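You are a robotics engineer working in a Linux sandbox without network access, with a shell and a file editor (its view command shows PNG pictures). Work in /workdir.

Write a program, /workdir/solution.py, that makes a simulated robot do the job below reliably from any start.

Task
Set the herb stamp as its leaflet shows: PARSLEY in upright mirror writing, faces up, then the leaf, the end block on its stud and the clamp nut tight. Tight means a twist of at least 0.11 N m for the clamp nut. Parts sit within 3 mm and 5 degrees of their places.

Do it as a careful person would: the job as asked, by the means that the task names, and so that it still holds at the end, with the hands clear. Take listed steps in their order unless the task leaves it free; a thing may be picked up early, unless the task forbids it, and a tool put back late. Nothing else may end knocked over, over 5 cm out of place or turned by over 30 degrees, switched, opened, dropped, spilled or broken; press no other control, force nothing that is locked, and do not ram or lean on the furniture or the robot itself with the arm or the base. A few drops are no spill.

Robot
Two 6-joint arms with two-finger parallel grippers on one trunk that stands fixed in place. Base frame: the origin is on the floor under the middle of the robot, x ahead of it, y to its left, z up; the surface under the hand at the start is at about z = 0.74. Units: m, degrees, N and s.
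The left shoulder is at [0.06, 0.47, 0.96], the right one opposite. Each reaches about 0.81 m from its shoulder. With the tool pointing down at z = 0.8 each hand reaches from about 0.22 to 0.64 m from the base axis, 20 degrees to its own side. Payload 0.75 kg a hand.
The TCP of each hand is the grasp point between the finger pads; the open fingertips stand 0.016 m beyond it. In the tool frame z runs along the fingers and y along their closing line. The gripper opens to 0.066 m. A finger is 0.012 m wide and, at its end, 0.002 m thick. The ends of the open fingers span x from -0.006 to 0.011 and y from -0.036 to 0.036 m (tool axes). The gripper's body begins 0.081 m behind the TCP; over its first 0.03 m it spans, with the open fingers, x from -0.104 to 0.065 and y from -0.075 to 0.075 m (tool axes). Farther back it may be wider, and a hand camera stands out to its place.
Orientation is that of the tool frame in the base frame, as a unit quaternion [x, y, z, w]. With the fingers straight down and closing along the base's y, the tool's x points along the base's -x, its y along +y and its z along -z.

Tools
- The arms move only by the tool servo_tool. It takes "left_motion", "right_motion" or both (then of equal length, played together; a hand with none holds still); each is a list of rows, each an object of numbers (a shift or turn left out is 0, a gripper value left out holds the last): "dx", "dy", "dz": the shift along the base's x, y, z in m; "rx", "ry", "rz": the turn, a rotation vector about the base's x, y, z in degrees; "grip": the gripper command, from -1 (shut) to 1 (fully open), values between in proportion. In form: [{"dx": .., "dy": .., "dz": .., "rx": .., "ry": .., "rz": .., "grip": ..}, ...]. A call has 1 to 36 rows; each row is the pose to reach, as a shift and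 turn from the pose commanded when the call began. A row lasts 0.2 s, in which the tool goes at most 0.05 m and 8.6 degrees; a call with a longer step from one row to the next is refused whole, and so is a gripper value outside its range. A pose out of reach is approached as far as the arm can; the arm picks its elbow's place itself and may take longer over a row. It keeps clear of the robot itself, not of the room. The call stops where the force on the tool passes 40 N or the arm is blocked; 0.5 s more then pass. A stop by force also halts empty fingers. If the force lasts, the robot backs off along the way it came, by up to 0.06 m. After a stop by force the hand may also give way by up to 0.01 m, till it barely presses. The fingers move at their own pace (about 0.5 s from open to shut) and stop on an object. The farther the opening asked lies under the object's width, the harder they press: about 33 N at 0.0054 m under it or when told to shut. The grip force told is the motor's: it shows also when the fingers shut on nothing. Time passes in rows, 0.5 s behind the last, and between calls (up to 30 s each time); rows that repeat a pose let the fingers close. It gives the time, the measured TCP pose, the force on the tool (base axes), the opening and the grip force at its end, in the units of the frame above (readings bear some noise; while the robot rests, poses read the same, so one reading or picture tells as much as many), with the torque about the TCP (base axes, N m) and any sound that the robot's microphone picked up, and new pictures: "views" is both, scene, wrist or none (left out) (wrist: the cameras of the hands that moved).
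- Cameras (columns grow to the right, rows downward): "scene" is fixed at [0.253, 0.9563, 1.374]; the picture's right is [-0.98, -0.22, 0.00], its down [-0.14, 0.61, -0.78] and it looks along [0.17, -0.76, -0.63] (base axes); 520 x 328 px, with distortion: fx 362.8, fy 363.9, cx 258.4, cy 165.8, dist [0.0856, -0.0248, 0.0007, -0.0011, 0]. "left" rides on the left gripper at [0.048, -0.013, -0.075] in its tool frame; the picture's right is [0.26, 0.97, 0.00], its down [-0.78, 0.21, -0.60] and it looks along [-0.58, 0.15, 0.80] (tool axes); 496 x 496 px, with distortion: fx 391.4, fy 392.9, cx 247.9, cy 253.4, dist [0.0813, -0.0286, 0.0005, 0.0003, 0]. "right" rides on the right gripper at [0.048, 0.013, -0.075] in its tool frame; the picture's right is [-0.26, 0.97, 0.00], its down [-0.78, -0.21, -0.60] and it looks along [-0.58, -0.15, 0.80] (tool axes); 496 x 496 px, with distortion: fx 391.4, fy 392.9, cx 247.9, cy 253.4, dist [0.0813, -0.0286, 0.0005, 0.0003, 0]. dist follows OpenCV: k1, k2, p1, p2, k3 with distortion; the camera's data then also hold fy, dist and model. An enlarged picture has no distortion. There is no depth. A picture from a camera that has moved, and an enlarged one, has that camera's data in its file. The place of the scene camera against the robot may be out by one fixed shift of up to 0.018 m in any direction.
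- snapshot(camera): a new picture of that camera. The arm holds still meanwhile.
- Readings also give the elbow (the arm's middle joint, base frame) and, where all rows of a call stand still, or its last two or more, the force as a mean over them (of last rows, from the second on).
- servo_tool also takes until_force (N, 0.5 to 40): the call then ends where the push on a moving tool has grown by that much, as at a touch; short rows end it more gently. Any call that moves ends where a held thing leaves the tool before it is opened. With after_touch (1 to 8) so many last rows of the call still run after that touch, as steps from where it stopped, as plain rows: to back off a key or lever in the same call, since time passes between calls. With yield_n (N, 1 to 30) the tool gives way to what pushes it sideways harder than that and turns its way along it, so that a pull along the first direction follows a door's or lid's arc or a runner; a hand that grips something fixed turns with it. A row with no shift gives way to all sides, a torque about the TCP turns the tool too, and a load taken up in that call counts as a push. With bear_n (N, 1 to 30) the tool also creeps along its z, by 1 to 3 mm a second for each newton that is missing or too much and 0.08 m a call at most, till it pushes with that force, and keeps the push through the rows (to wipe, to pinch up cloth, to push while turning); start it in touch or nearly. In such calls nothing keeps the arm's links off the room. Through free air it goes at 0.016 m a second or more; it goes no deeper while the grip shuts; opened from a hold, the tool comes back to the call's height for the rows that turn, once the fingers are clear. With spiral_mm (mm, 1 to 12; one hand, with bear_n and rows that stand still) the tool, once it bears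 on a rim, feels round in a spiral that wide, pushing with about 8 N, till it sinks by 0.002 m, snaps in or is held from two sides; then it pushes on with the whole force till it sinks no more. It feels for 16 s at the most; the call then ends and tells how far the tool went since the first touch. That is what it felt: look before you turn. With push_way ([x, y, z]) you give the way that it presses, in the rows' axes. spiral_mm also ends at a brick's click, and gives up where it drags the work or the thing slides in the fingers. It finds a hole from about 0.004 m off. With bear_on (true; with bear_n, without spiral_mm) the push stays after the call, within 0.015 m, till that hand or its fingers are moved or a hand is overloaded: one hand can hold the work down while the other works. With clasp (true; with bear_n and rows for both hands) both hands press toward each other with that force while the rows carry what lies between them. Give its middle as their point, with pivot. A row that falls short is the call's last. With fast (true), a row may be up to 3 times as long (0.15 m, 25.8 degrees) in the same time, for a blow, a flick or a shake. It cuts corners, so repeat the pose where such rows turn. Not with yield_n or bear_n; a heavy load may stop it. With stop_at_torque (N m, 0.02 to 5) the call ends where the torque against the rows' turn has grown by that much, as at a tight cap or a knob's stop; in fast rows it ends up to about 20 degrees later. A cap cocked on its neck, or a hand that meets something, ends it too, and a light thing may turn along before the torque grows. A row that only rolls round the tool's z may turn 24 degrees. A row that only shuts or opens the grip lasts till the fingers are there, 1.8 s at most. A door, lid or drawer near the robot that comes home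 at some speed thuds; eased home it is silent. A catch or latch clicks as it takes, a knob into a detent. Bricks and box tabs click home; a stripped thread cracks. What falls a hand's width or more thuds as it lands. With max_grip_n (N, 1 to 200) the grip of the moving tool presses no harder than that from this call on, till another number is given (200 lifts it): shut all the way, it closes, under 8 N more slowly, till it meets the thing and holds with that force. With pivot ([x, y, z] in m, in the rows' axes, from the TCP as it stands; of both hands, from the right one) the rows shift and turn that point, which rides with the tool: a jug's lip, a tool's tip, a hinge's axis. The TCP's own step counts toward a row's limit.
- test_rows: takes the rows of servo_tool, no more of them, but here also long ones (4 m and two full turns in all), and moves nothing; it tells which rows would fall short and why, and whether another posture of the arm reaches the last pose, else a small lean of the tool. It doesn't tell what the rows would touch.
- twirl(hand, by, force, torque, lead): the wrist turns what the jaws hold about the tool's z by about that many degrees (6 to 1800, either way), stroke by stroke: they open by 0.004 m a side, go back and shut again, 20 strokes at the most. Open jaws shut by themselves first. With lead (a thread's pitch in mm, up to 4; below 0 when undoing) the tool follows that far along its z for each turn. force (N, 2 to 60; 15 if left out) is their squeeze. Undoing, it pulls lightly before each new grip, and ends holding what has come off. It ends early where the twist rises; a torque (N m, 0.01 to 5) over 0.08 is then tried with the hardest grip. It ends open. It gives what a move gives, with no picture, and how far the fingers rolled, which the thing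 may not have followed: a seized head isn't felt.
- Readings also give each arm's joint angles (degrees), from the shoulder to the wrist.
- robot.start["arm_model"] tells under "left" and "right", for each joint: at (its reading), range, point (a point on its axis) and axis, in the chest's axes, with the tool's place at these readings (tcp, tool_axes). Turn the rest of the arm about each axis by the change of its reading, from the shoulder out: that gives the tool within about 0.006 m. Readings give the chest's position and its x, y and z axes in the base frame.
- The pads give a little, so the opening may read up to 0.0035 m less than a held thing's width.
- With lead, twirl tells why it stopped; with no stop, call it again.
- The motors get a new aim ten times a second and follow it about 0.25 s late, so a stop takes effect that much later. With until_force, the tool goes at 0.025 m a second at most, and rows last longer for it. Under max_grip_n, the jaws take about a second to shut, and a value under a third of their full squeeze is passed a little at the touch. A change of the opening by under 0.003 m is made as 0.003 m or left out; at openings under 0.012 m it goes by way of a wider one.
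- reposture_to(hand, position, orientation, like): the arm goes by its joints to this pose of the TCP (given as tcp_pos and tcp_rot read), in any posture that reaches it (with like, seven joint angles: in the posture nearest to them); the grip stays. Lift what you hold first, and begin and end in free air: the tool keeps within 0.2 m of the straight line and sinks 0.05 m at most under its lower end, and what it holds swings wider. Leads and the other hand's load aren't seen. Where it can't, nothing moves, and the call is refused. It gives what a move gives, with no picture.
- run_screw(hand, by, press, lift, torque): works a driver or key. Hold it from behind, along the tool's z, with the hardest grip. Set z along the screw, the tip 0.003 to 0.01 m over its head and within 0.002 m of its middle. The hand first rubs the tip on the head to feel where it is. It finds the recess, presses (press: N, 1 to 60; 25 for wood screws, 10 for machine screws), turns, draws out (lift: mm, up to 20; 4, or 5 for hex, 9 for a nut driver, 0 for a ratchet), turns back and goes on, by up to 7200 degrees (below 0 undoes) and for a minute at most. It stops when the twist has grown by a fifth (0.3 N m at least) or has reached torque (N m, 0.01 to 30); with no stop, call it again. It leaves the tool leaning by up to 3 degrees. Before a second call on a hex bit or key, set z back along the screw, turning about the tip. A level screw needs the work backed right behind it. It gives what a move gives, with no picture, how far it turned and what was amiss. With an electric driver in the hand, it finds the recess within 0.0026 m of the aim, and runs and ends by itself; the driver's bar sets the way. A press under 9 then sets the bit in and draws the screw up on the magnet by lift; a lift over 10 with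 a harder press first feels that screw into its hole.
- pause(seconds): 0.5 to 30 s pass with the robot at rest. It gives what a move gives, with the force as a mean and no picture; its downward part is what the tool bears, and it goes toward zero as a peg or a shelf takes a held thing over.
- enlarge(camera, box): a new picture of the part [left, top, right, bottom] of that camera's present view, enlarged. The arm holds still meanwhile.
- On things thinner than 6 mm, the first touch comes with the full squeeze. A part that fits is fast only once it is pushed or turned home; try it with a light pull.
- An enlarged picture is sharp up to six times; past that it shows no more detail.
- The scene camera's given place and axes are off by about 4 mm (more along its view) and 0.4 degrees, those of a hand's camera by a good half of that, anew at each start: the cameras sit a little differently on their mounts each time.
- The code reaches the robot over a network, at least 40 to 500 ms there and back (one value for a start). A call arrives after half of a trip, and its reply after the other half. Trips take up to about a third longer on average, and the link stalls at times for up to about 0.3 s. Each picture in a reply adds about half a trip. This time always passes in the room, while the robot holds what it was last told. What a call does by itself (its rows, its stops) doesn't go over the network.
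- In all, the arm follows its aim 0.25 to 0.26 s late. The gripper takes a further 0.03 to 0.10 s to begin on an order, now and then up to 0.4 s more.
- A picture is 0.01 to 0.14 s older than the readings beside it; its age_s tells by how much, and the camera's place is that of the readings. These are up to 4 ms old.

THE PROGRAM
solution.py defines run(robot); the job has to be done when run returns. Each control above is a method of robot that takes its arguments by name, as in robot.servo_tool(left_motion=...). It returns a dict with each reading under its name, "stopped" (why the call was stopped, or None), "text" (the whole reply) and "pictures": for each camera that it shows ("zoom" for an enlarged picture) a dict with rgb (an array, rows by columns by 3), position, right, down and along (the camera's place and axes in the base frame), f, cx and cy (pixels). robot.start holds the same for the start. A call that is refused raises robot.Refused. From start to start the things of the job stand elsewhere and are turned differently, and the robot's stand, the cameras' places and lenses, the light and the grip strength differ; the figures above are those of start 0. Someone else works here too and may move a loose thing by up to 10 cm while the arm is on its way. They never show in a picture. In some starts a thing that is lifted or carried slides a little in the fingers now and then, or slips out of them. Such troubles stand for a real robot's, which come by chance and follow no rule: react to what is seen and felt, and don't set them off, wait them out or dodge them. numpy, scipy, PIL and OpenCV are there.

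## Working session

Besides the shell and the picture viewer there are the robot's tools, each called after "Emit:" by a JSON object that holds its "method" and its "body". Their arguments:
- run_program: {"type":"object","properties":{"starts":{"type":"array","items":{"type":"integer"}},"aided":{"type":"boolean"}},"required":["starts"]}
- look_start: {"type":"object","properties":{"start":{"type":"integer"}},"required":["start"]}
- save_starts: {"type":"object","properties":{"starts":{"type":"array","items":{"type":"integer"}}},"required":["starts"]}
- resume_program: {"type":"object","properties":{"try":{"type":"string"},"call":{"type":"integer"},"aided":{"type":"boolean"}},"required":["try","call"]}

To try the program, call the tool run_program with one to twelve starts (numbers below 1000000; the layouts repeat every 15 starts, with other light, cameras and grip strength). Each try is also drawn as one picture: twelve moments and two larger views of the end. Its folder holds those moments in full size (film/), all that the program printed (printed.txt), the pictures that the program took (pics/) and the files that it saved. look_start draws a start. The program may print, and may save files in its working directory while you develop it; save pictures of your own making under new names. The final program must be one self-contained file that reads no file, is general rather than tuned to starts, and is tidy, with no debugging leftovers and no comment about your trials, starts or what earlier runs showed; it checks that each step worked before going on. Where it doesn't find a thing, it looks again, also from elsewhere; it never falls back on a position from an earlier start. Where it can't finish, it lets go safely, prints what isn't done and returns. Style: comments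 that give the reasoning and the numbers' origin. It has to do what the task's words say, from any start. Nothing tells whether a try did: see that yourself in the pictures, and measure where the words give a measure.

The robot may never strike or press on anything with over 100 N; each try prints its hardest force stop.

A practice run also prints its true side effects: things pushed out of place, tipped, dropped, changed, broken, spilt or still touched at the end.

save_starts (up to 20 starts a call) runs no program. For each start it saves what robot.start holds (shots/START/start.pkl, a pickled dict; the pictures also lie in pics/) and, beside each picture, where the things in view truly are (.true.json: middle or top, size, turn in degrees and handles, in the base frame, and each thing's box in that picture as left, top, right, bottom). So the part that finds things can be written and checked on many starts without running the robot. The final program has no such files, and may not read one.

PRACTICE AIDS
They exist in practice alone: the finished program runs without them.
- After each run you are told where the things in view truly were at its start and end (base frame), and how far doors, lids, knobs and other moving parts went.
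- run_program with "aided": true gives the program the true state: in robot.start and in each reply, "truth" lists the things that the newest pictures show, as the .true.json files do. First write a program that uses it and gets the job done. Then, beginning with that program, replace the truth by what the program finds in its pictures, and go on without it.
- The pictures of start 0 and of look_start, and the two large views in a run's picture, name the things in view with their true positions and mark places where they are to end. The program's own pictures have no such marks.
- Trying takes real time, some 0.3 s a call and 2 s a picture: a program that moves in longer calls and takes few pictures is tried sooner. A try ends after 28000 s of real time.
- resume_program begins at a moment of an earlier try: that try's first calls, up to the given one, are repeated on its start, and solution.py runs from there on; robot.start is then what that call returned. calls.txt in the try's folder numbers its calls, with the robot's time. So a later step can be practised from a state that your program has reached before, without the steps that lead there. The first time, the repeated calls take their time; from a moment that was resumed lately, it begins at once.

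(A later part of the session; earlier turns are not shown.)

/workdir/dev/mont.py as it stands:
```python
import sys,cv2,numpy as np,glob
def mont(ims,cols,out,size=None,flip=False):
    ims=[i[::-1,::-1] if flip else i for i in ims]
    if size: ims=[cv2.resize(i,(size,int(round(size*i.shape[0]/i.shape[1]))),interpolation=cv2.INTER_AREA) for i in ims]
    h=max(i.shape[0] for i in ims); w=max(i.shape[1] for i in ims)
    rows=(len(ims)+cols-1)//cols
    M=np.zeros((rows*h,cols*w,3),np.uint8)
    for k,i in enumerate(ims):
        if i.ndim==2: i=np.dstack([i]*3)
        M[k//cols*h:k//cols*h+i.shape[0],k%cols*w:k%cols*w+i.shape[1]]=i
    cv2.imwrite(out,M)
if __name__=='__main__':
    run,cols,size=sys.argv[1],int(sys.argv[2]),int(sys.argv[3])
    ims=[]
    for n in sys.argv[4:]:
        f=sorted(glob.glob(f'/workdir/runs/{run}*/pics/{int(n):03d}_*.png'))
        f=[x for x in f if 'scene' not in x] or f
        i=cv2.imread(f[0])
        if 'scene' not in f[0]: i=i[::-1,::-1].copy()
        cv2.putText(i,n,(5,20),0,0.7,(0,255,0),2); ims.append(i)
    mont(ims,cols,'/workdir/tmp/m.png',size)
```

```bash
cd /workdir && cat src/40_shapes.py; sed -n 170,276p src/45_find.py
```

```text
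# ---------------------------------------------------------------------------------------------
# The shapes, measured in enlarged pictures. Each has its origin in the middle of its underside
# and the axes that it has in the finished stamp: x from the stud toward the P, y the letters' up.
# ---------------------------------------------------------------------------------------------

# Outlines of the raised faces as seen from above, in tenths of a millimetre; "|" begins a hole.
# T, F, V and B belong on the letter board and are here so that they aren't taken for others.
GLYPHS = {
    "P": "-51,71 -62,58 -68,39 -67,15 -59,-3 -46,-15 -24,-25 33,-25 33,-83 68,-83 68,83 -16,83 "
         "-39,78 | -31,40 -24,50 -9,55 33,55 33,3 -9,2 -16,4 -26,11 -31,18 -33,31",
    "A": "-18,84 -72,-84 -41,-84 -28,-40 28,-40 41,-84 72,-84 18,84 | 0,52 20,-14 -20,-14",
    "R": "71,83 -23,83 -45,75 -57,64 -62,53 -65,42 -65,29 -62,15 -56,4 -46,-7 -31,-13 -72,-83 "
         "-35,-83 1,-20 38,-20 38,-83 71,-83 | -29,44 -19,53 -9,55 38,55 38,8 -14,9 -22,12 -30,23",
    "S": "-41,78 -57,64 -63,55 -65,41 -33,37 -29,47 -23,53 -8,58 7,58 18,55 26,49 29,42 28,34 "
         "25,28 16,22 -40,8 -54,1 -63,-9 -70,-23 -69,-45 -65,-58 -54,-70 -41,-77 -20,-83 17,-83 "
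         "31,-80 49,-72 58,-65 65,-55 70,-39 37,-33 32,-45 25,-52 12,-57 -11,-57 -20,-56 -30,-51 "
         "-35,-45 -37,-37 -35,-28 -23,-17 31,-5 45,2 55,11 61,23 63,44 58,60 49,70 38,77 20,83 "
         "-15,84",
    "L": "62,83 26,83 26,-55 -62,-55 -62,-83 62,-83",
    "E": "-62,83 -62,55 32,55 32,14 -55,14 -55,-13 32,-13 32,-56 -68,-56 -68,-83 68,-83 68,83",
    "Y": "-72,83 -17,-14 -17,-83 17,-83 17,-14 72,83 37,83 0,13 -37,83",
    "leaf": "0,98 -22,82 -39,62 -51,37 -55,10 -51,-14 -43,-34 -29,-54 -8,-72 -8,-96 8,-96 8,-72 "
            "29,-54 43,-34 51,-14 55,10 51,37 39,62 22,82",
    "T": "-71,83 -71,55 -18,55 -18,-83 18,-83 18,55 71,55 71,83",
    "F": "-61,83 -61,55 26,55 26,5 -59,5 -59,-22 26,-22 26,-83 61,-83 61,83",
    "V": "-72,83 -16,-83 16,-83 72,83 38,83 0,-46 -38,83",
    "B": "71,83 -21,82 -41,77 -56,66 -62,50 -62,28 -52,12 -36,5 -54,-2 -67,-14 -72,-27 -71,-49 "
         "-66,-61 -58,-69 -46,-77 -19,-83 71,-83 | -36,-25 -27,-14 -12,-10 37,-11 37,-56 -18,-56 "
         "-30,-50 -36,-42 | -27,45 -18,53 -8,56 37,56 37,17 -13,17 -21,21 -27,29",
}


class Block:
    """A wooden block with a raised red face. With no name it is the bare block."""
    stuff, symmetry, step, crease_trust, least_support = "wood", 180, 1.0, 0.3, 0.55
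    body, relief, rounding = 27.25, 2.5, 0.6
    low, high = np.array([-8.5, -11.0, 0.0]), np.array([8.5, 11.0, 29.75])

    def __init__(self, name=None):
        self.name = name
        self.face = np.zeros((240, 240), np.float32)
        if name is None:
            # With no glyph, it is its creases that tell which side it lies on.
            self.crease_trust, self.least_support = 0.7, 0.5
            return
        rings = [np.array([p.split(",") for p in ring.split()], int)
                 for ring in GLYPHS[name].split("|")]
        cv2.fillPoly(self.face, [ring + 120 for ring in rings], 1.0)
        self.sides = []
        for number, ring in enumerate(rings):
            sign = np.sign(cv2.contourArea(ring.astype(np.float32), True)) * (-1 if number else 1)
            ring = np.c_[ring / 10, np.zeros(len(ring))]
            self.sides += [(a, b, sign * np.cross(unit(b - a), EZ))
                           for a, b in zip(ring, np.roll(ring, -1, 0))]
        self.outlines = {}

    def raised(self, xy):
        return sample(self.face, xy * 10 + 120)

    def behind_face(self, points, eye):
        way = (eye - points) / np.maximum(eye[2] - points[:, 2:], 1.0)
        rise = self.body + self.relief * np.linspace(0.2, 1, 5)[:, None, None] - points[:, 2:]
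        return (self.raised((points + way * rise)[..., :2]) > 0.5).any(0)

    def edges(self, eye, step):
        box = box_edges(self.low, (*self.high[:2], self.body), eye, step, self.rounding, 1.5)
        if self.name is None or eye[2] < self.body + self.relief:
            return box
        key = round(step, 1)
        if key not in self.outlines:
            self.outlines[key] = np.vstack([line_edge(*side, GLYPH, key) for side in self.sides])
        # Red meets wood at the top of a flank that faces away, and at the foot of one that shows.
        outline = self.outlines[key].copy()
        shows = ((eye - outline[:, :3]) * outline[:, 6:9]).sum(1) > 0
        outline[:, 2] = np.where(shows, self.body, self.body + self.relief)
        way = (eye - outline[:, :3]) / (eye[2] - outline[:, 2:3])
        beyond = outline[:, :3] + 0.5 * outline[:, 6:9] + way * (self.body - outline[:, 2:3])
        outline = outline[~self.behind_face(beyond, eye)]
        return np.vstack([box[~self.behind_face(box[:, :3], eye)], outline])


class EndBlock:
    """It is dark, and loses a good part of its edges in the hand's shadow."""
    name, stuff, symmetry, step, crease_trust, least_support = "end block", "steel", 180, 1.5, 0.5, 0.48
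    rounding, hole_x, hole = 0.8, -12.0, 4.75
    low, high = np.array([-26.0, -11.0, 0.0]), np.array([26.0, 11.0, 16.0])

    def edges(self, eye, step):
        found = [box_edges(self.low, self.high, eye, step, self.rounding, 1.5)]
        for z, seen in ((0, eye[2] < -20), (self.high[2], eye[2] > self.high[2] + 20)):
            if seen:
                found.append(circle_edge(np.array([self.hole_x, 0, z]), self.hole, HOLE, step / 2))
        return np.vstack(found)


class Nut:
    stuff, symmetry, step, crease_trust, least_support = "brass", 1, 1.2, 0.5, 0.55

    def __init__(self, name, radius, height, hole):
        self.name, self.radius, self.height, self.hole, self.bevel = name, radius, height, hole, 0.4
        self.low, self.high = np.array([-radius, -radius, 0]), np.array([radius, radius, height])

    def edges(self, eye, step):
        return np.vstack([cylinder_edges(0, self.radius, 0, self.height, self.bevel, eye, step),
                          circle_edge(EZ * self.height, self.hole, RIM, step)])


class Holder:
    name, stuff, symmetry, step, crease_trust, least_support = "holder", "brass", 180, 2.0, 0.7, 0.55
    half_length, half_width, rim, floor = 103.0, 19.0, 16.0, 8.0
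    channel_x0, channel_x1, channel_half = -97.3, 93.0, 11.4
    stud_x, stud_radius, stud_top = -83.0, 4.0, 35.0
    low, high = np.array([-103.0, -19.0, 0.0]), np.array([103.0, 19.0, 16.0])

    def edges(self, eye, step):
        size = np.array([self.half_length, self.half_width, self.rim])
        outer = box_edges(size * (-1, -1, 0), size, eye, step, trim=4.0)
        found = [outer[np.abs(outer[:, 5]) < 0.5]]
        ring = np.array([[self.channel_x0, -self.channel_half, 0], [self.channel_x1, -self.channel_half, 0],
                         [self.channel_x1, self.channel_half, 0], [self.channel_x0, self.channel_half, 0]])
        for a, b in zip(ring, np.roll(ring, -1, 0)):
            inward = np.cross(EZ, unit(b - a))
            # Only a wall that faces the eye makes edges: rim and floor have the same sheen.
            if (eye - a) @ inward > 0.04 * np.linalg.norm(eye - (a + b) / 2):
                found += [line_edge(a + EZ * z, b + EZ * z, inward, CREASE, step)
                          for z in (self.rim, self.floor)]
        found = np.vstack(found)
        found[np.abs(found[:, 4]) > 0.5, 9] = END
        reach = np.array([self.stud_radius, self.stud_radius, 0])
        foot = np.array([self.stud_x, 0, self.floor])
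        found = found[~behind_box(found[:, :3], eye, foot - reach, foot + reach + EZ * (self.stud_top - self.floor))]
        stud = cylinder_edges(self.stud_x, self.stud_radius, self.floor, self.stud_top - 1, 0.5, eye, step / 2)
        stud[:, 9] = STUD
        return np.vstack([found, stud[stud[:, 2] > self.floor + 1]])


class Box:
    """A piece of the holder, between two corners, as a thing that hides others."""

    def __init__(self, one, other):
        self.low, self.high = np.minimum(one, other), np.maximum(one, other)


BLOCKS = {name: Block(name) for name in GLYPHS}
BARE_BLOCK, END_BLOCK, HOLDER = Block(), EndBlock(), Holder()
WALLS = [Box(HOLDER.low, (HOLDER.half_length, -HOLDER.channel_half, HOLDER.rim)),
         Box(HOLDER.high, (-HOLDER.half_length, HOLDER.channel_half, 0)),
         Box(HOLDER.low, (HOLDER.channel_x0, HOLDER.half_width, HOLDER.rim))]
# The stud, taken as wide as the end block's hole, whose edge doesn't show beside it.
STUD_IN_HOLE = Box((HOLDER.stud_x - 5.5, -5.5, 0), (HOLDER.stud_x + 5.5, 5.5, HOLDER.stud_top))
# The clay extruder's thumb nuts look alike but are larger.
NUT, THUMB_NUT = Nut("clamp nut", 13.0, 12.0, 5.2), Nut("thumb nut", 14.0, 15.0, 5.0)
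        ups = [np.roll((np.cos(angle), np.sin(angle), 0), k) for k in range(3) for angle in arc]
        self.turns = np.array([turn(EZ * yaw) @ turn(swing(up, EZ)) for up in ups for yaw in range(0, 360, 10)])
        size, rows = np.array([*Block.high[:2], Block.body / 2]), []
        for k, si, sj in itertools.product(range(3), (-1, 1), (-1, 1)):
            along, ni, nj = np.roll(np.eye(3), -k, 0) * [[1], [si], [sj]]
            rows += [(size * (ni + nj) + t * along, along, ni, nj) for t in np.arange(1.5 - size[k], size[k] - 1, 1.6)]
        # For each turn: the edge points with their directions and their two faces' normals, points
        # that fill the body, and how far the lowest corner is under the middle.
        self.edges = np.einsum("tij,pkj->ktpi", self.turns, np.array(rows)).astype(np.float32)
        self.core = np.einsum("tij,pj->tpi", self.turns, size * list(itertools.product((-0.6, 0, 0.6), repeat=3)))
        self.depth = np.abs(self.turns[:, 2]) @ size

    def templates(self, axes):
        """For a far camera with these axes, what each turn shows: its edge field and its filling."""
        def scatter(points, values):
            column, row = np.moveaxis(np.round(points[..., :2] * self.scale).astype(int) + self.half, -1, 0)
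            cells = (np.arange(len(points))[:, None] * side + row) * side + column
            return np.bincount(cells.ravel(), values.ravel(), len(points) * side ** 2).reshape(len(points), -1)

        (at, along, ni, nj), core, side = self.edges @ axes.astype(np.float32), self.core @ axes, 2 * self.half + 1
        facing = (ni[..., 2] < -0.1).astype(int) + (nj[..., 2] < -0.1)
        weight = np.choose(facing, (0, 1.0, 0.5)) * np.linalg.norm(along[..., :2], axis=2)
        weight /= weight.sum(1, keepdims=True)
        twice = 2 * np.arctan2(along[..., 1], along[..., 0])
        return np.hstack([scatter(at, -weight * np.cos(twice)), scatter(at, -weight * np.sin(twice)),
                          scatter(core, np.full(core.shape[:2], 1 / core.shape[1]))]).astype(np.float32)

    def scores(self, view, wood, middles):
        """How well the view shows each turn at each of these places, give or take a pixel."""
        patch = view.patch((middles.min(0) + middles.max(0)) / 2, 60, 2 * self.scale)
        rays = patch.eye + 300 * patch.ray(np.dstack(np.meshgrid(*map(np.arange, patch.clear.shape))))
        # A block has its outline's edges, and is wooden and plain within.
        field = edge_field(patch.rgb)
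        fill = 0.6 * (sample(wood, view.project(rays)) - 1) - 0.3 * np.linalg.norm(field, axis=2) + 0.1
        maps = blur(np.dstack([field, fill]), 1.6)
        windows = np.lib.stride_tricks.sliding_window_view(
            (maps * patch.clear[..., None])[::2, ::2].astype(np.float32), (2 * self.half + 1,) * 2, (0, 1))
        cells = np.clip(np.round(patch.project(middles) / 2).astype(int) - self.half, 1, len(windows) - 2)
        low, high = cells.min(0) - 1, cells.max(0) + 2
        windows = windows[low[1]:high[1], low[0]:high[0]]
        scores = windows.reshape(-1, windows[0, 0].size) @ self.templates(patch.pose[:3, :3]).T
        scores = maximum_filter(scores.reshape(*windows.shape[:2], -1), (3, 3, 1))
        return scores[cells[:, 1] - low[1], cells[:, 0] - low[0]]

    def guesses(self, views, woods, middles):
        """The likeliest poses with their middles among those given. woods tell for each view
        where it shows wood that may be the block's."""
        shown, votes = [], 0
        for view, wood in zip(views, woods):
            uv, way = view.project(middles), unit(view.eye - middles)
            shown.append((sample(cv2.erode(view.clear, disc(10), borderValue=0), uv) > 0.99) & (way[:, 2] > 0.55))
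            votes = votes + shown[-1] * sample(blur(wood, 5), uv)
        wooden = votes > 0.6 * np.maximum(np.sum(shown, 0), 1)
        middles, shown, found = middles[wooden], np.array(shown)[:, wooden], []
        tiles = middles[:, :2] // self.tile @ (1000, 1)
        for inside in (tiles == tile for tile in np.unique(tiles)):
            total = sum(shows[:, None] * self.scores(view, wood, middles[inside])
                        for view, wood, shows in zip(views, woods, shown[:, inside]) if shows.any())
            total /= shown[:, inside].sum(0)[:, None] + 0.5
            # One view doesn't tell the height, so a block is taken to lie on the table if it can.
            gap = middles[inside, 2:] - self.depth - TABLE
            total -= 0.001 * np.abs(gap) + (gap < -5)
            for _ in range(3):
                place, k = np.unravel_index(total.argmax(), total.shape)
                found.append((total[place, k], frame(self.turns[k], middles[inside][place]) @ shift(z=-Block.body / 2)))
                total[:, (np.abs(np.einsum("tij,ij->tj", self.turns, self.turns[k])) > 0.94).all(1)] = 0
        return [pose for _, pose in sorted(found, key=lambda pair: -pair[0])]


def resting(shape, up, level=TABLE):
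    """The shape's pose over the origin when its direction up points upward."""
    R = turn(swing(up, EZ) if up[2] > -0.5 else 180 * EX)
    box = corners(shape.low, shape.high) @ R.T
    return frame(R, (*-box.mean(0)[:2], level - box[:, 2].min()))


def middle_of(shape, pose):
    return apply(pose, (shape.low + shape.high) / 2)


def close_up(view, shape, pose, margin=15):
    """The part of the view round the shape, enlarged so that its edges are a few pixels wide."""
    middle = middle_of(shape, pose)
    if shape is HOLDER:
        return view
    return view.patch(middle, np.linalg.norm(shape.high - shape.low) / 2 + margin,
                      np.clip(1.5 * view.scale_at(middle), 1.5, 4.5))


def track(view, shape, pose, slack, radius, screens=()):
    """The best fit of a shape that may have shifted by up to radius from that pose."""
    patch, middle = close_up(view, shape, pose, radius + 8), middle_of(shape, pose)
    edges, _ = seen_edges(patch, shape, pose, 1.5 * shape.step, screens)
    starts = [pose]
    if len(edges) >= 12:
        points, _, normal = edges_in_picture(patch, pose, edges)
        twice = np.c_[normal[:, 0] ** 2 - normal[:, 1] ** 2, 2 * normal.prod(1)]
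        field = blur(edge_field(patch.rgb) * patch.clear[..., None], 1.5)
        across = turn(swing(view.pose[:3, 2], middle - view.eye)) @ view.pose[:3, :2]
        shifts = around((0, 0), radius, 1.6).xy.reshape(-1, 2) @ across.T
        scores = (sample(field, patch.project(points + shifts[:, None])) * twice).sum((1, 2))
        for _ in range(3):
            best = shifts[scores.argmax()]
            scores[np.linalg.norm(shifts - best, axis=1) < 2.5] = -np.inf
            starts.append(shift(*best) @ pose)
    fits = [fit_shape(patch, shape, start, slack, pose, screens=screens) for start in starts]
    return max(fits, key=lambda fit: (fit.borne_out, fit.support * min(fit.seen, 0.5 + 0.2 * fit.seen)))
```

```bash
cd /workdir; ls runs | grep 054; for s in 267 269; do echo == $s; grep "PRINT\|STOP\|DROP" runs/054_start$s/trace.txt | cut -c1-150 | head -70; done
```

```text
054_start266
054_start267
054_start268
054_start269
054_start271
054_start273
== 267
 217    PRINT DROP L from [290.1 -8.0 800.5|-0.3 0.2 -149.4] true [301  -8 755] y-148 t0 holder true [ 452 -189  758] y-94 t0
 217 PRINT Trouble: the held thing left the tool
 218   PRINT Looking for the L
 284     PRINT DROP E from [455.6 -182.0 770.4|9.1 0.0 -94.7] true [ 458 -183  766] y-95 t46 holder true [ 452 -189  758] y-94 t0
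 284 PRINT Trouble: the held thing left the tool
 287   PRINT Looking for the E
 317 PRINT Trouble: something is in the hand's way
 330 PRINT Trouble: something is in the hand's way
 344 PRINT Trouble: something is in the hand's way
 357 PRINT Trouble: something is in the hand's way
 371 PRINT Trouble: something is in the hand's way
 386 PRINT Trouble: something is in the hand's way
 401 PRINT Trouble: something is in the hand's way
 410 PRINT Trouble: the L is not in its place
 419 PRINT Trouble: something is in the hand's way
 432 PRINT Trouble: something is in the hand's way
 444 PRINT Trouble: the E is not where it was
 446   PRINT Looking for the E
 639 PRINT Trouble: the E is not where it was
 639   PRINT Looking for the E
 800 PRINT Trouble: something is in the hand's way
 815 PRINT Trouble: something is in the hand's way
 837   PRINT Looking for the E
 849 PRINT Trouble: the L is not in its place
 861     PRINT DROP L from [451.9 -219.7 797.7|-0.0 0.1 -94.6] true [ 450 -204  763] y-95 t0 holder true [ 452 -189  758] y-94 t0
 861 PRINT Trouble: the held thing left the tool
 862   PRINT Looking for the L
 877 PRINT Trouble: the S is not in its place
 877   PRINT Looking for the S
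 925   PRINT Looking for the S
 963     PRINT DROP L from [455.1 -198.4 802.3|9.0 0.0 -94.8] true [ 519 -206  751] y-95 t90 holder true [ 452 -189  758] y-95 t0
 963 PRINT Trouble: the held thing left the tool
 964   PRINT Looking for the L
 998    PRINT DROP L from [527.5 -232.2 800.9|-23.6 -16.7 22.3] true [ 541 -225  755] y-155 t0 holder true [ 452 -189  758] y-95 t0
 998 PRINT Trouble: the held thing left the tool
 999   PRINT Looking for the L
1124     PRINT DROP leaf from [459.0 -146.7 803.0|9.2 0.0 -94.2] true [ 455 -146  763] y-95 t0 holder true [ 452 -189  758] y-95 t0
1124 PRINT Trouble: the held thing left the tool
1125   PRINT Looking for the leaf
1147     PRINT DROP leaf from [457.4 -148.0 770.8|9.1 -0.0 -94.9] true [ 470 -150  767] y-96 t90 holder true [ 452 -189  758] y-94 t0
1147 PRINT Trouble: the held thing left the tool
1148   PRINT Looking for the leaf
1173 PRINT Trouble: the leaf is not where it was
1173   PRINT Looking for the leaf
1190 PRINT Trouble: the leaf is not where it was
1190   PRINT Looking for the leaf
1211 PRINT Trouble: something is in the hand's way
1222 PRINT Trouble: something is in the hand's way
1222 PRINT Not done, as too much went wrong. Still to be set: leaf, end block, clamp nut
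1228 PRINT calls 1229 sim 3395 real 1739 cpu 643
== 269
  71     PRINT DROP P from [462.2 178.9 802.6|9.2 0.1 12.8] true [485  91 748] y-4 t90 holder true [385 156 758] y12 t0
  71 PRINT Trouble: the held thing left the tool
  72   PRINT Looking for the P
  98    PRINT DROP P from [478.7 80.0 807.8|38.9 -85.4 -147.2] true [499  93 748] y-99 t90 holder true [385 156 758] y12 t0
  98 PRINT Trouble: the held thing left the tool
  99   PRINT Looking for the P
 127   PRINT Looking for the P
 166 PRINT Trouble: the P is not in its place
 217     PRINT DROP A from [452.8 174.1 768.1|9.2 0.7 11.6] true [452 150 767] y9 t90 holder true [393 155 758] y11 t0
 217 PRINT Trouble: the held thing left the tool
 220   PRINT Looking for the A
 248   PRINT Looking for the A
 293     PRINT DROP R from [429.4 177.8 802.8|8.3 0.9 5.2] true [415 202 751] y12 t90 holder true [393 155 758] y11 t0
 293 PRINT Trouble: the held thing left the tool
 294   PRINT Looking for the R
 323   PRINT Looking for the R
 396     PRINT DROP L from [404.5 158.6 772.9|8.4 -0.2 11.3] true [400 156 766] y11 t36 holder true [393 155 758] y11 t0
 396 PRINT Trouble: the held thing left the tool
 399   PRINT Looking for the L
 421 PRINT Trouble: something is in the hand's way
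 433 PRINT Trouble: something is in the hand's way
 447 PRINT Trouble: something is in the hand's way
 466   PRINT Looking for the L
 479 PRINT Trouble: the S is not in its place
 485 PRINT Trouble: the S is not where it was
 487   PRINT Looking for the S
 527     PRINT DROP L from [405.6 164.7 801.6|9.0 -0.1 12.7] true [392 161 765] y21 t55 holder true [393 158 758] y12 t0
 527 PRINT Trouble: the held thing left the tool
 528   PRINT Looking for the L
 539 PRINT Trouble: the L is not where it was
 539   PRINT Looking for the L
 549 PRINT Trouble: the L is not where it was
 549   PRINT Looking for the L
 560 PRINT Trouble: the L is not where it was
 560   PRINT Looking for the L
 572 PRINT Trouble: the L is not where it was
 572   PRINT Looking for the L
 583 PRINT Trouble: the L is not where it was
 583   PRINT Looking for the L
 648 PRINT Trouble: the L is not where it was
 648   PRINT Looking for the L
 803 PRINT Trouble: the L is not where it was
 803   PRINT Looking for the L
 892 PRINT Trouble: the L is not where it was
 892   PRINT Looking for the L
1049 PRINT Trouble: the L is not where it was
1049   PRINT Looking for the L
1221   PRINT Looking for the L
1293     PRINT DROP Y from [374.0 157.7 800.9|8.9 0.3 10.1] true [376 151 764] y13 t60 holder true [393 158 758] y12 t0
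1293 PRINT Trouble: the held thing left the tool
1294   PRINT Looking for the Y
1315 PRINT Trouble: something is in the hand's way
1327 PRINT Trouble: something is in the hand's way
1340 PRINT Trouble: something is in the hand's way
1340 PRINT Not done, as too much went wrong. Still to be set: Y, leaf, end block, clamp nut
1346 PRINT calls 1347 sim 3745 real 2548 cpu 1380
```

```bash
cd /workdir && cat dev/ctx.py dev/ed.py dev/trailer.py; cat dev/pl4all.sh
```

```text
"""helpers: replay a run up to a call, keeping the job and all views"""
import glob,sys,pickle,os,io,contextlib
sys.path.insert(0,'/workdir/dev')
exec(compile(''.join(open(f).read() for f in sorted(glob.glob('/workdir/src/[0-9]*.py')))+open('/workdir/dev/trailer.py').read(),'/workdir/solution.py','exec'))
from mont import mont
from builtins import print as say
def load(run): return pickle.load(open(glob.glob('/workdir/runs/%s*'%run)[0]+'/log.pkl','rb'))
class Fake:
    Refused=RuntimeError
    def __init__(s,start): s.start=start
def shots_of(L,hands):
    out={}
    for i,(n,k,r) in enumerate(L):
        for h in hands:
            if n=='servo_tool' and h.side in r.get('pictures',{}):
                h.read(r); rgb=r['pictures'][h.side]['rgb'].astype(np.float32)
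                out[i]=(h,(np.clip(cv2.remap(rgb,*h.straighten,cv2.INTER_CUBIC),0,255),h.joints,h.opening))
    return out
def prepared(run):
    """job with calibrated hands, and a function for the view of each call"""
    L=load(run); _D.update(out=open(os.devnull,'w'),dir='/workdir/tmp/re'); _D['rec']=type('R',(),dict(log=[0],truth={}))()
    job=Job(Fake(L[0][2])); S=shots_of(L,job.hands); f='/workdir/tmp/cal_%s.pkl'%run
    first=[i for i in S if S[i][0].forward(S[i][1][1])[2,3]>940]; first=[i for k,i in enumerate(first) if i==sorted(S)[k]]
    if os.path.exists(f):
        for h,v in zip(job.hands,pickle.load(open(f,'rb'))): h.mount,h.gains,h.offsets=v
    else:
        for h in job.hands: h.calibrate_camera([S[i][1] for i in first if S[i][0] is h])
        job.calibrate([S[i] for i in first]); pickle.dump([(h.mount,h.gains,h.offsets) for h in job.hands],open(f,'wb'))
    return job,L,first,lambda i:S[i][0].develop(S[i][1])
def truth_at(L,i):
    T={}
    for n,k,r in L[:i+1]:
        for t in r.get('truth') or []: T[t['name']]=t
    return T
def drawn(view,fit,tag='',screens=()):
    _overlay(view,fit,screens,'x'); im=cv2.imread(_D['dir']+'/fits/x.jpg'); cv2.putText(im,tag,(4,50),0,0.9,(0,255,255),2); return im
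fmt=_fmt; D=_D
import os; os.chdir('/workdir')
import glob
def P(n): return glob.glob('/workdir/src/%s*.py'%n)[0]
def sub(n,a,b,count=1):
    s=open(P(n)).read(); assert a in s,(n,a); open(P(n),'w').write(s.replace(a,b,count))
def cut(n,a,b,new=''):
    s=open(P(n)).read(); i=s.index(a); j=s.index(b,i+1) if b else len(s); open(P(n),'w').write(s[:i]+new+s[j:])


# ===== development harness (not part of the final program) =====
import os, pickle, sys, time, traceback, functools
RESUME = None
DROP = 0
import warnings; warnings.filterwarnings("ignore", "Gimbal")
class _Rec:
    def __init__(s, robot, replay=()):
        s.r, s.replay, s.log, s.truth = robot, list(replay), [], {}
        s.Refused = getattr(robot, 'Refused', RuntimeError)
        s.start = s.take('start', {}, s.replay.pop(0)[2] if s.replay else robot.start)
    def take(s, name, kw, r):
        s.log.append((name, kw, r)); s.time = r.get('time_s') or getattr(s, 'time', 0)
        for t in r.get('truth') or []: s.truth[t['name']] = t
        if r.get('stopped'): _say('STOP', r['stopped'][:110])
        return {k: v for k, v in r.items() if k != 'truth'}
    def __getattr__(s, name):
        def f(**kw):
            if s.replay:
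                n, k, r = s.replay.pop(0)
                assert n == name, (n, name)
            elif s.r is None: raise SystemExit('end of log')
            else: r = getattr(s.r, name)(**kw)
            return s.take(name, kw, r)
        return f
_D = dict(depth=0, rec=None, out=None, dir='.')
def _fmt(x):
    if isinstance(x, Thing): return x.name
    if isinstance(x, Hand): return x.side
    if isinstance(x, Grasp): return 'grasp(%s w%.0f lean%d skew%d along%d cost%.0f)' % (x.hand.side, x.width, x.lean, x.skew, x.along, x.cost)
    if isinstance(x, np.ndarray) and x.shape == (4, 4):
        if x[2, 2] < -0.3: return '[%.1f %.1f %.1f|y%.1f l%.1f]' % (*x[:3, 3], yaw_of(x), angle_between(x[:3, 2], -EZ))
        return '[%.1f %.1f %.1f|%.1f %.1f %.1f]' % (*x[:3, 3], *Rotation.from_matrix(x[:3, :3]).as_euler('xyz', degrees=True))
    if isinstance(x, np.ndarray): return np.array2string(x, precision=1, suppress_small=True, threshold=12)
    if isinstance(x, float): return '%.2f' % x
    if isinstance(x, (list, tuple)): return '(' + ' '.join(map(_fmt, x)) + ')' if len(x) < 6 else '(%d)' % len(x)
    return type(x).__name__ if isinstance(x, View) else str(x)
def _say(*a):
    rec = _D['rec']
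    _D['out'].write('%4d %s%s\n' % (len(rec.log) - 1 if rec else 0, ' ' * _D['depth'], ' '.join(map(_fmt, a)))); _D['out'].flush()
def _true(thing):
    for n, t in _D['rec'].truth.items():
        if n in (thing.name, 'stamp ' + thing.name, thing.name + ' block', 'letter %s block' % thing.name.lower()):
            return 'true %s y%.0f t%.0f' % (np.round(np.array(t['centre']) * 1000).astype(int), t['yaw'], t['tilt'])
    return ''
def _trace(cls, name, after=None, before=True):
    f = getattr(cls, name)
    @functools.wraps(f)
    def g(self, *a, **k):
        if before: _say(name, *a, *k.values())
        _D['depth'] += 1
        try:
            r = f(self, *a, **k)
            try:
                if after: after(self, r, *a, **k)
            except Exception as e: _say('HOOK', name, repr(e))
            return r
        finally: _D['depth'] -= 1
    setattr(cls, name, g)
def _overlay(view, fit, screens, tag):
    p = close_up(view, fit.shape, fit.pose); z = 2
    im = cv2.resize(np.clip(p.rgb[..., ::-1], 0, 255).astype(np.uint8), None, fx=z, fy=z, interpolation=cv2.INTER_CUBIC)
    e, _ = seen_edges(p, fit.shape, fit.pose, max(fit.shape.step, 3 / p.scale_at(fit.pose[:3, 3])), screens)
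    for uv, k in zip(p.project(apply(fit.pose, e[:, :3])), e[:, 9]):
        cv2.circle(im, tuple(np.round(((uv + 0.5) * z - 0.5) * 4).astype(int).tolist()), 4, [(0, 255, 0), (255, 0, 255), (255, 255, 0), (0, 255, 255), (255, 0, 0), (0, 128, 255), (0, 0, 255)][int(k)], -1, cv2.LINE_AA, 2)
    im = im[::-1, ::-1].copy(); cv2.putText(im, '%s %.2f' % (tag, fit.support), (4, 18), 0, 0.6, (0, 255, 0), 2)
    cv2.imwrite('%s/fits/%s.jpg' % (_D['dir'], tag), im)
_track, _run = track, run
def track(view, shape, pose, slack, radius, screens=()):
    fit = _track(view, shape, pose, slack, radius, screens); d = inverse(pose) @ fit.pose
    _say('track', shape.name, 'sup %.2f seen %.2f' % (fit.support, fit.seen), 'd', d, '->', fit.pose)
    _overlay(view, fit, screens, '%04d_%s' % (len(_D['rec'].log) - 1, str(shape.name).replace(' ', '')))
    return fit
def print(*a, **k):
    _say('PRINT', ' '.join(map(str, a)))
    if not str(a[0]).startswith(('Trouble', 'Looking', 'The clamp')): __import__('builtins').print(*a, **k)
for _c in (Worker, Job):
    for _n in [n for n, f in vars(_c).items() if callable(f) and n[0] != '_' and n not in ('park', 'travel', 'hold_at', 'step', 'work', 'awkward', 'held_at', 'watch', 'watch_again', 'look_at_held', 'calibrate')]: _trace(_c, _n)
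_trace(Worker, 'watch', lambda s, r, hand, thing, *a, **k: _say('seen', thing.name, thing.middle, 'y%.1f' % heading(thing.pose[:3, 0]), _true(thing)), False)
_trace(Worker, 'look_at_held', lambda s, r, hand, **k: _say('hold', inverse(frame(DOWN)) @ hand.hold, 'w%.1f' % hand.opening, 'at', hand.pose @ hand.hold, _true(hand.held)), False)
_trace(Job, 'held_at', lambda s, r: _say('rel', inverse(s.bench.holder.pose) @ s.setter.pose @ s.setter.hold), False)
_trace(Bench, 'sits', lambda s, r, view, part: _say('sits', part.name, bool(r)), False)
_trace(Worker, 'calibrate', lambda s, r, *a: [_say('offsets', h.side, h.offsets, np.sqrt(np.diag(getattr(h, 'offset_doubt', np.eye(6))))) for h in s.hands], False)
_trace(Worker, 'survey', lambda s, r, *a: [_say(t.name, 'None' if t.lost else t.middle, '' if t.lost else 'y%.0f up%.1f' % (heading(t.pose[:3, 0]), t.pose[2, 2]), _true(t)) for t in [s.bench.holder, *s.bench.parts]], False)
_trace(Worker, 'seek', lambda s, r, t: _say('found', t.name, t.pose, _true(t)), False)
_F = lambda s: np.array(s.reply[s.side + '_wrist_force'])
_trace(Arm, 'move', lambda s, r, *T, **k: _say('move', s.side[0], T[-1], 'off', s.pose[:3, 3] - T[-1][:3, 3], 'F', _F(s), 'w%.1f' % s.opening), False)
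_trace(Arm, 'roll', lambda s, r, to, **k: _say('roll', float(to), 'at %.1f' % s.joints[5], 'twist', float(s.twist), 'F', _F(s), 'w%.1f' % s.opening), False)
_trace(Arm, 'renew_command', lambda s, r: _say('renewed', s.side, s.pose, s.reply['time_s']), False)
_trace(Arm, 'grip', lambda s, r, o, **k: _say('grip', o, 'w%.1f f%.0f' % (s.opening, s.reply[s.side + '_grasp_force']), s.pose), False)
_send = Arm.send
def _dropping(self, poses, opening=None, views="none", **options):
    if DROP and self.held and self.held.shape is not HOLDER and len(poses) > 4 and not options and not _D.get('touching'):
        rng = _D.setdefault('rng', np.random.default_rng(int(abs(1e4 * self.robot.start['left_tcp_pos'][0] + 1e6 * self.robot.start['right_tcp_pos'][1]))))
        k = int(rng.integers(2, len(poses) - 1)); low = apply(self.forward(self.backward(poses[k]) + self.offsets) @ self.hold, self.held.corners)[:, 2].min()
        b = _D['job'].bench; at = apply(inverse(b.holder.pose), (self.forward(self.backward(poses[k]) + self.offsets) @ self.hold)[:3, 3]); over = abs(at[0]) < 110 and abs(at[1]) < 30
        if rng.random() < DROP * (1 if over else 0.15) * (1.5 if self.held.shape in (NUT, END_BLOCK) else 1) and low > TABLE + (28 if over else 17) and _D.setdefault('drops', 0) < 2 + sum(p.in_place for p in b.parts):
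            _D['drops'] += 1; w = self.opening
            _send(self, poses[:k]); _send(self, poses[k:k + 1] * 2, w + 5); _send(self, [self.command] * 4, 0)
            self.robot.snapshot(camera='scene'); self.read(self.robot.pause(seconds=0.5)); self.forget_command()
            _say('PRINT', 'DROP', self.held.name, 'from', self.pose @ self.hold, _true(self.held), 'holder', _true(_D['job'].bench.holder))
            return 'the held thing left the tool'
    return _send(self, poses, opening, views, **options)
Arm.send = _dropping
_move = Arm.move
def _moving(self, *a, **k):
    _D['touching'] = k.get('touching') or not a or a[0] is self.pose
    return _move(self, *a, **k)
Arm.move = _moving
_trace(Job, '__init__', lambda s, r, *a: _D.update(job=s), False)
def run(robot, replay=(), where='.'):
    os.makedirs(where + '/fits', exist_ok=True); _D.update(out=open(where + '/trace.txt', 'w'), dir=where); t0 = time.time(); c0 = time.process_time()
    if RESUME: replay = pickle.load(open(RESUME[0] + '/log.pkl', 'rb'))[:RESUME[1] + 1]
    rec = _D['rec'] = _Rec(robot, replay)
    try: _run(rec)
    except Exception: _say(traceback.format_exc()); print('CRASH', traceback.format_exc().strip().split('\n')[-1][:150])
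    finally:
        if robot is not None:
            rec.snapshot(camera='scene'); pickle.dump(rec.log, open('log.pkl', 'wb'))
        print('calls %d sim %.0f real %.0f cpu %.0f' % (len(rec.log), rec.time, time.time() - t0, time.process_time() - c0))
cd /workdir/dev; OMP_NUM_THREADS=1 timeout 560 python pl4.py 0 1 2 3 4 5 6 7 > ../tmp/pl4a.txt 2>&1 & OMP_NUM_THREADS=1 timeout 560 python pl4.py 8 9 10 11 12 13 14 > ../tmp/pl4b.txt 2>&1; wait; cat ../tmp/pl4a.txt ../tmp/pl4b.txt | sed 's/:0 / /g' | cut -c1-300
```

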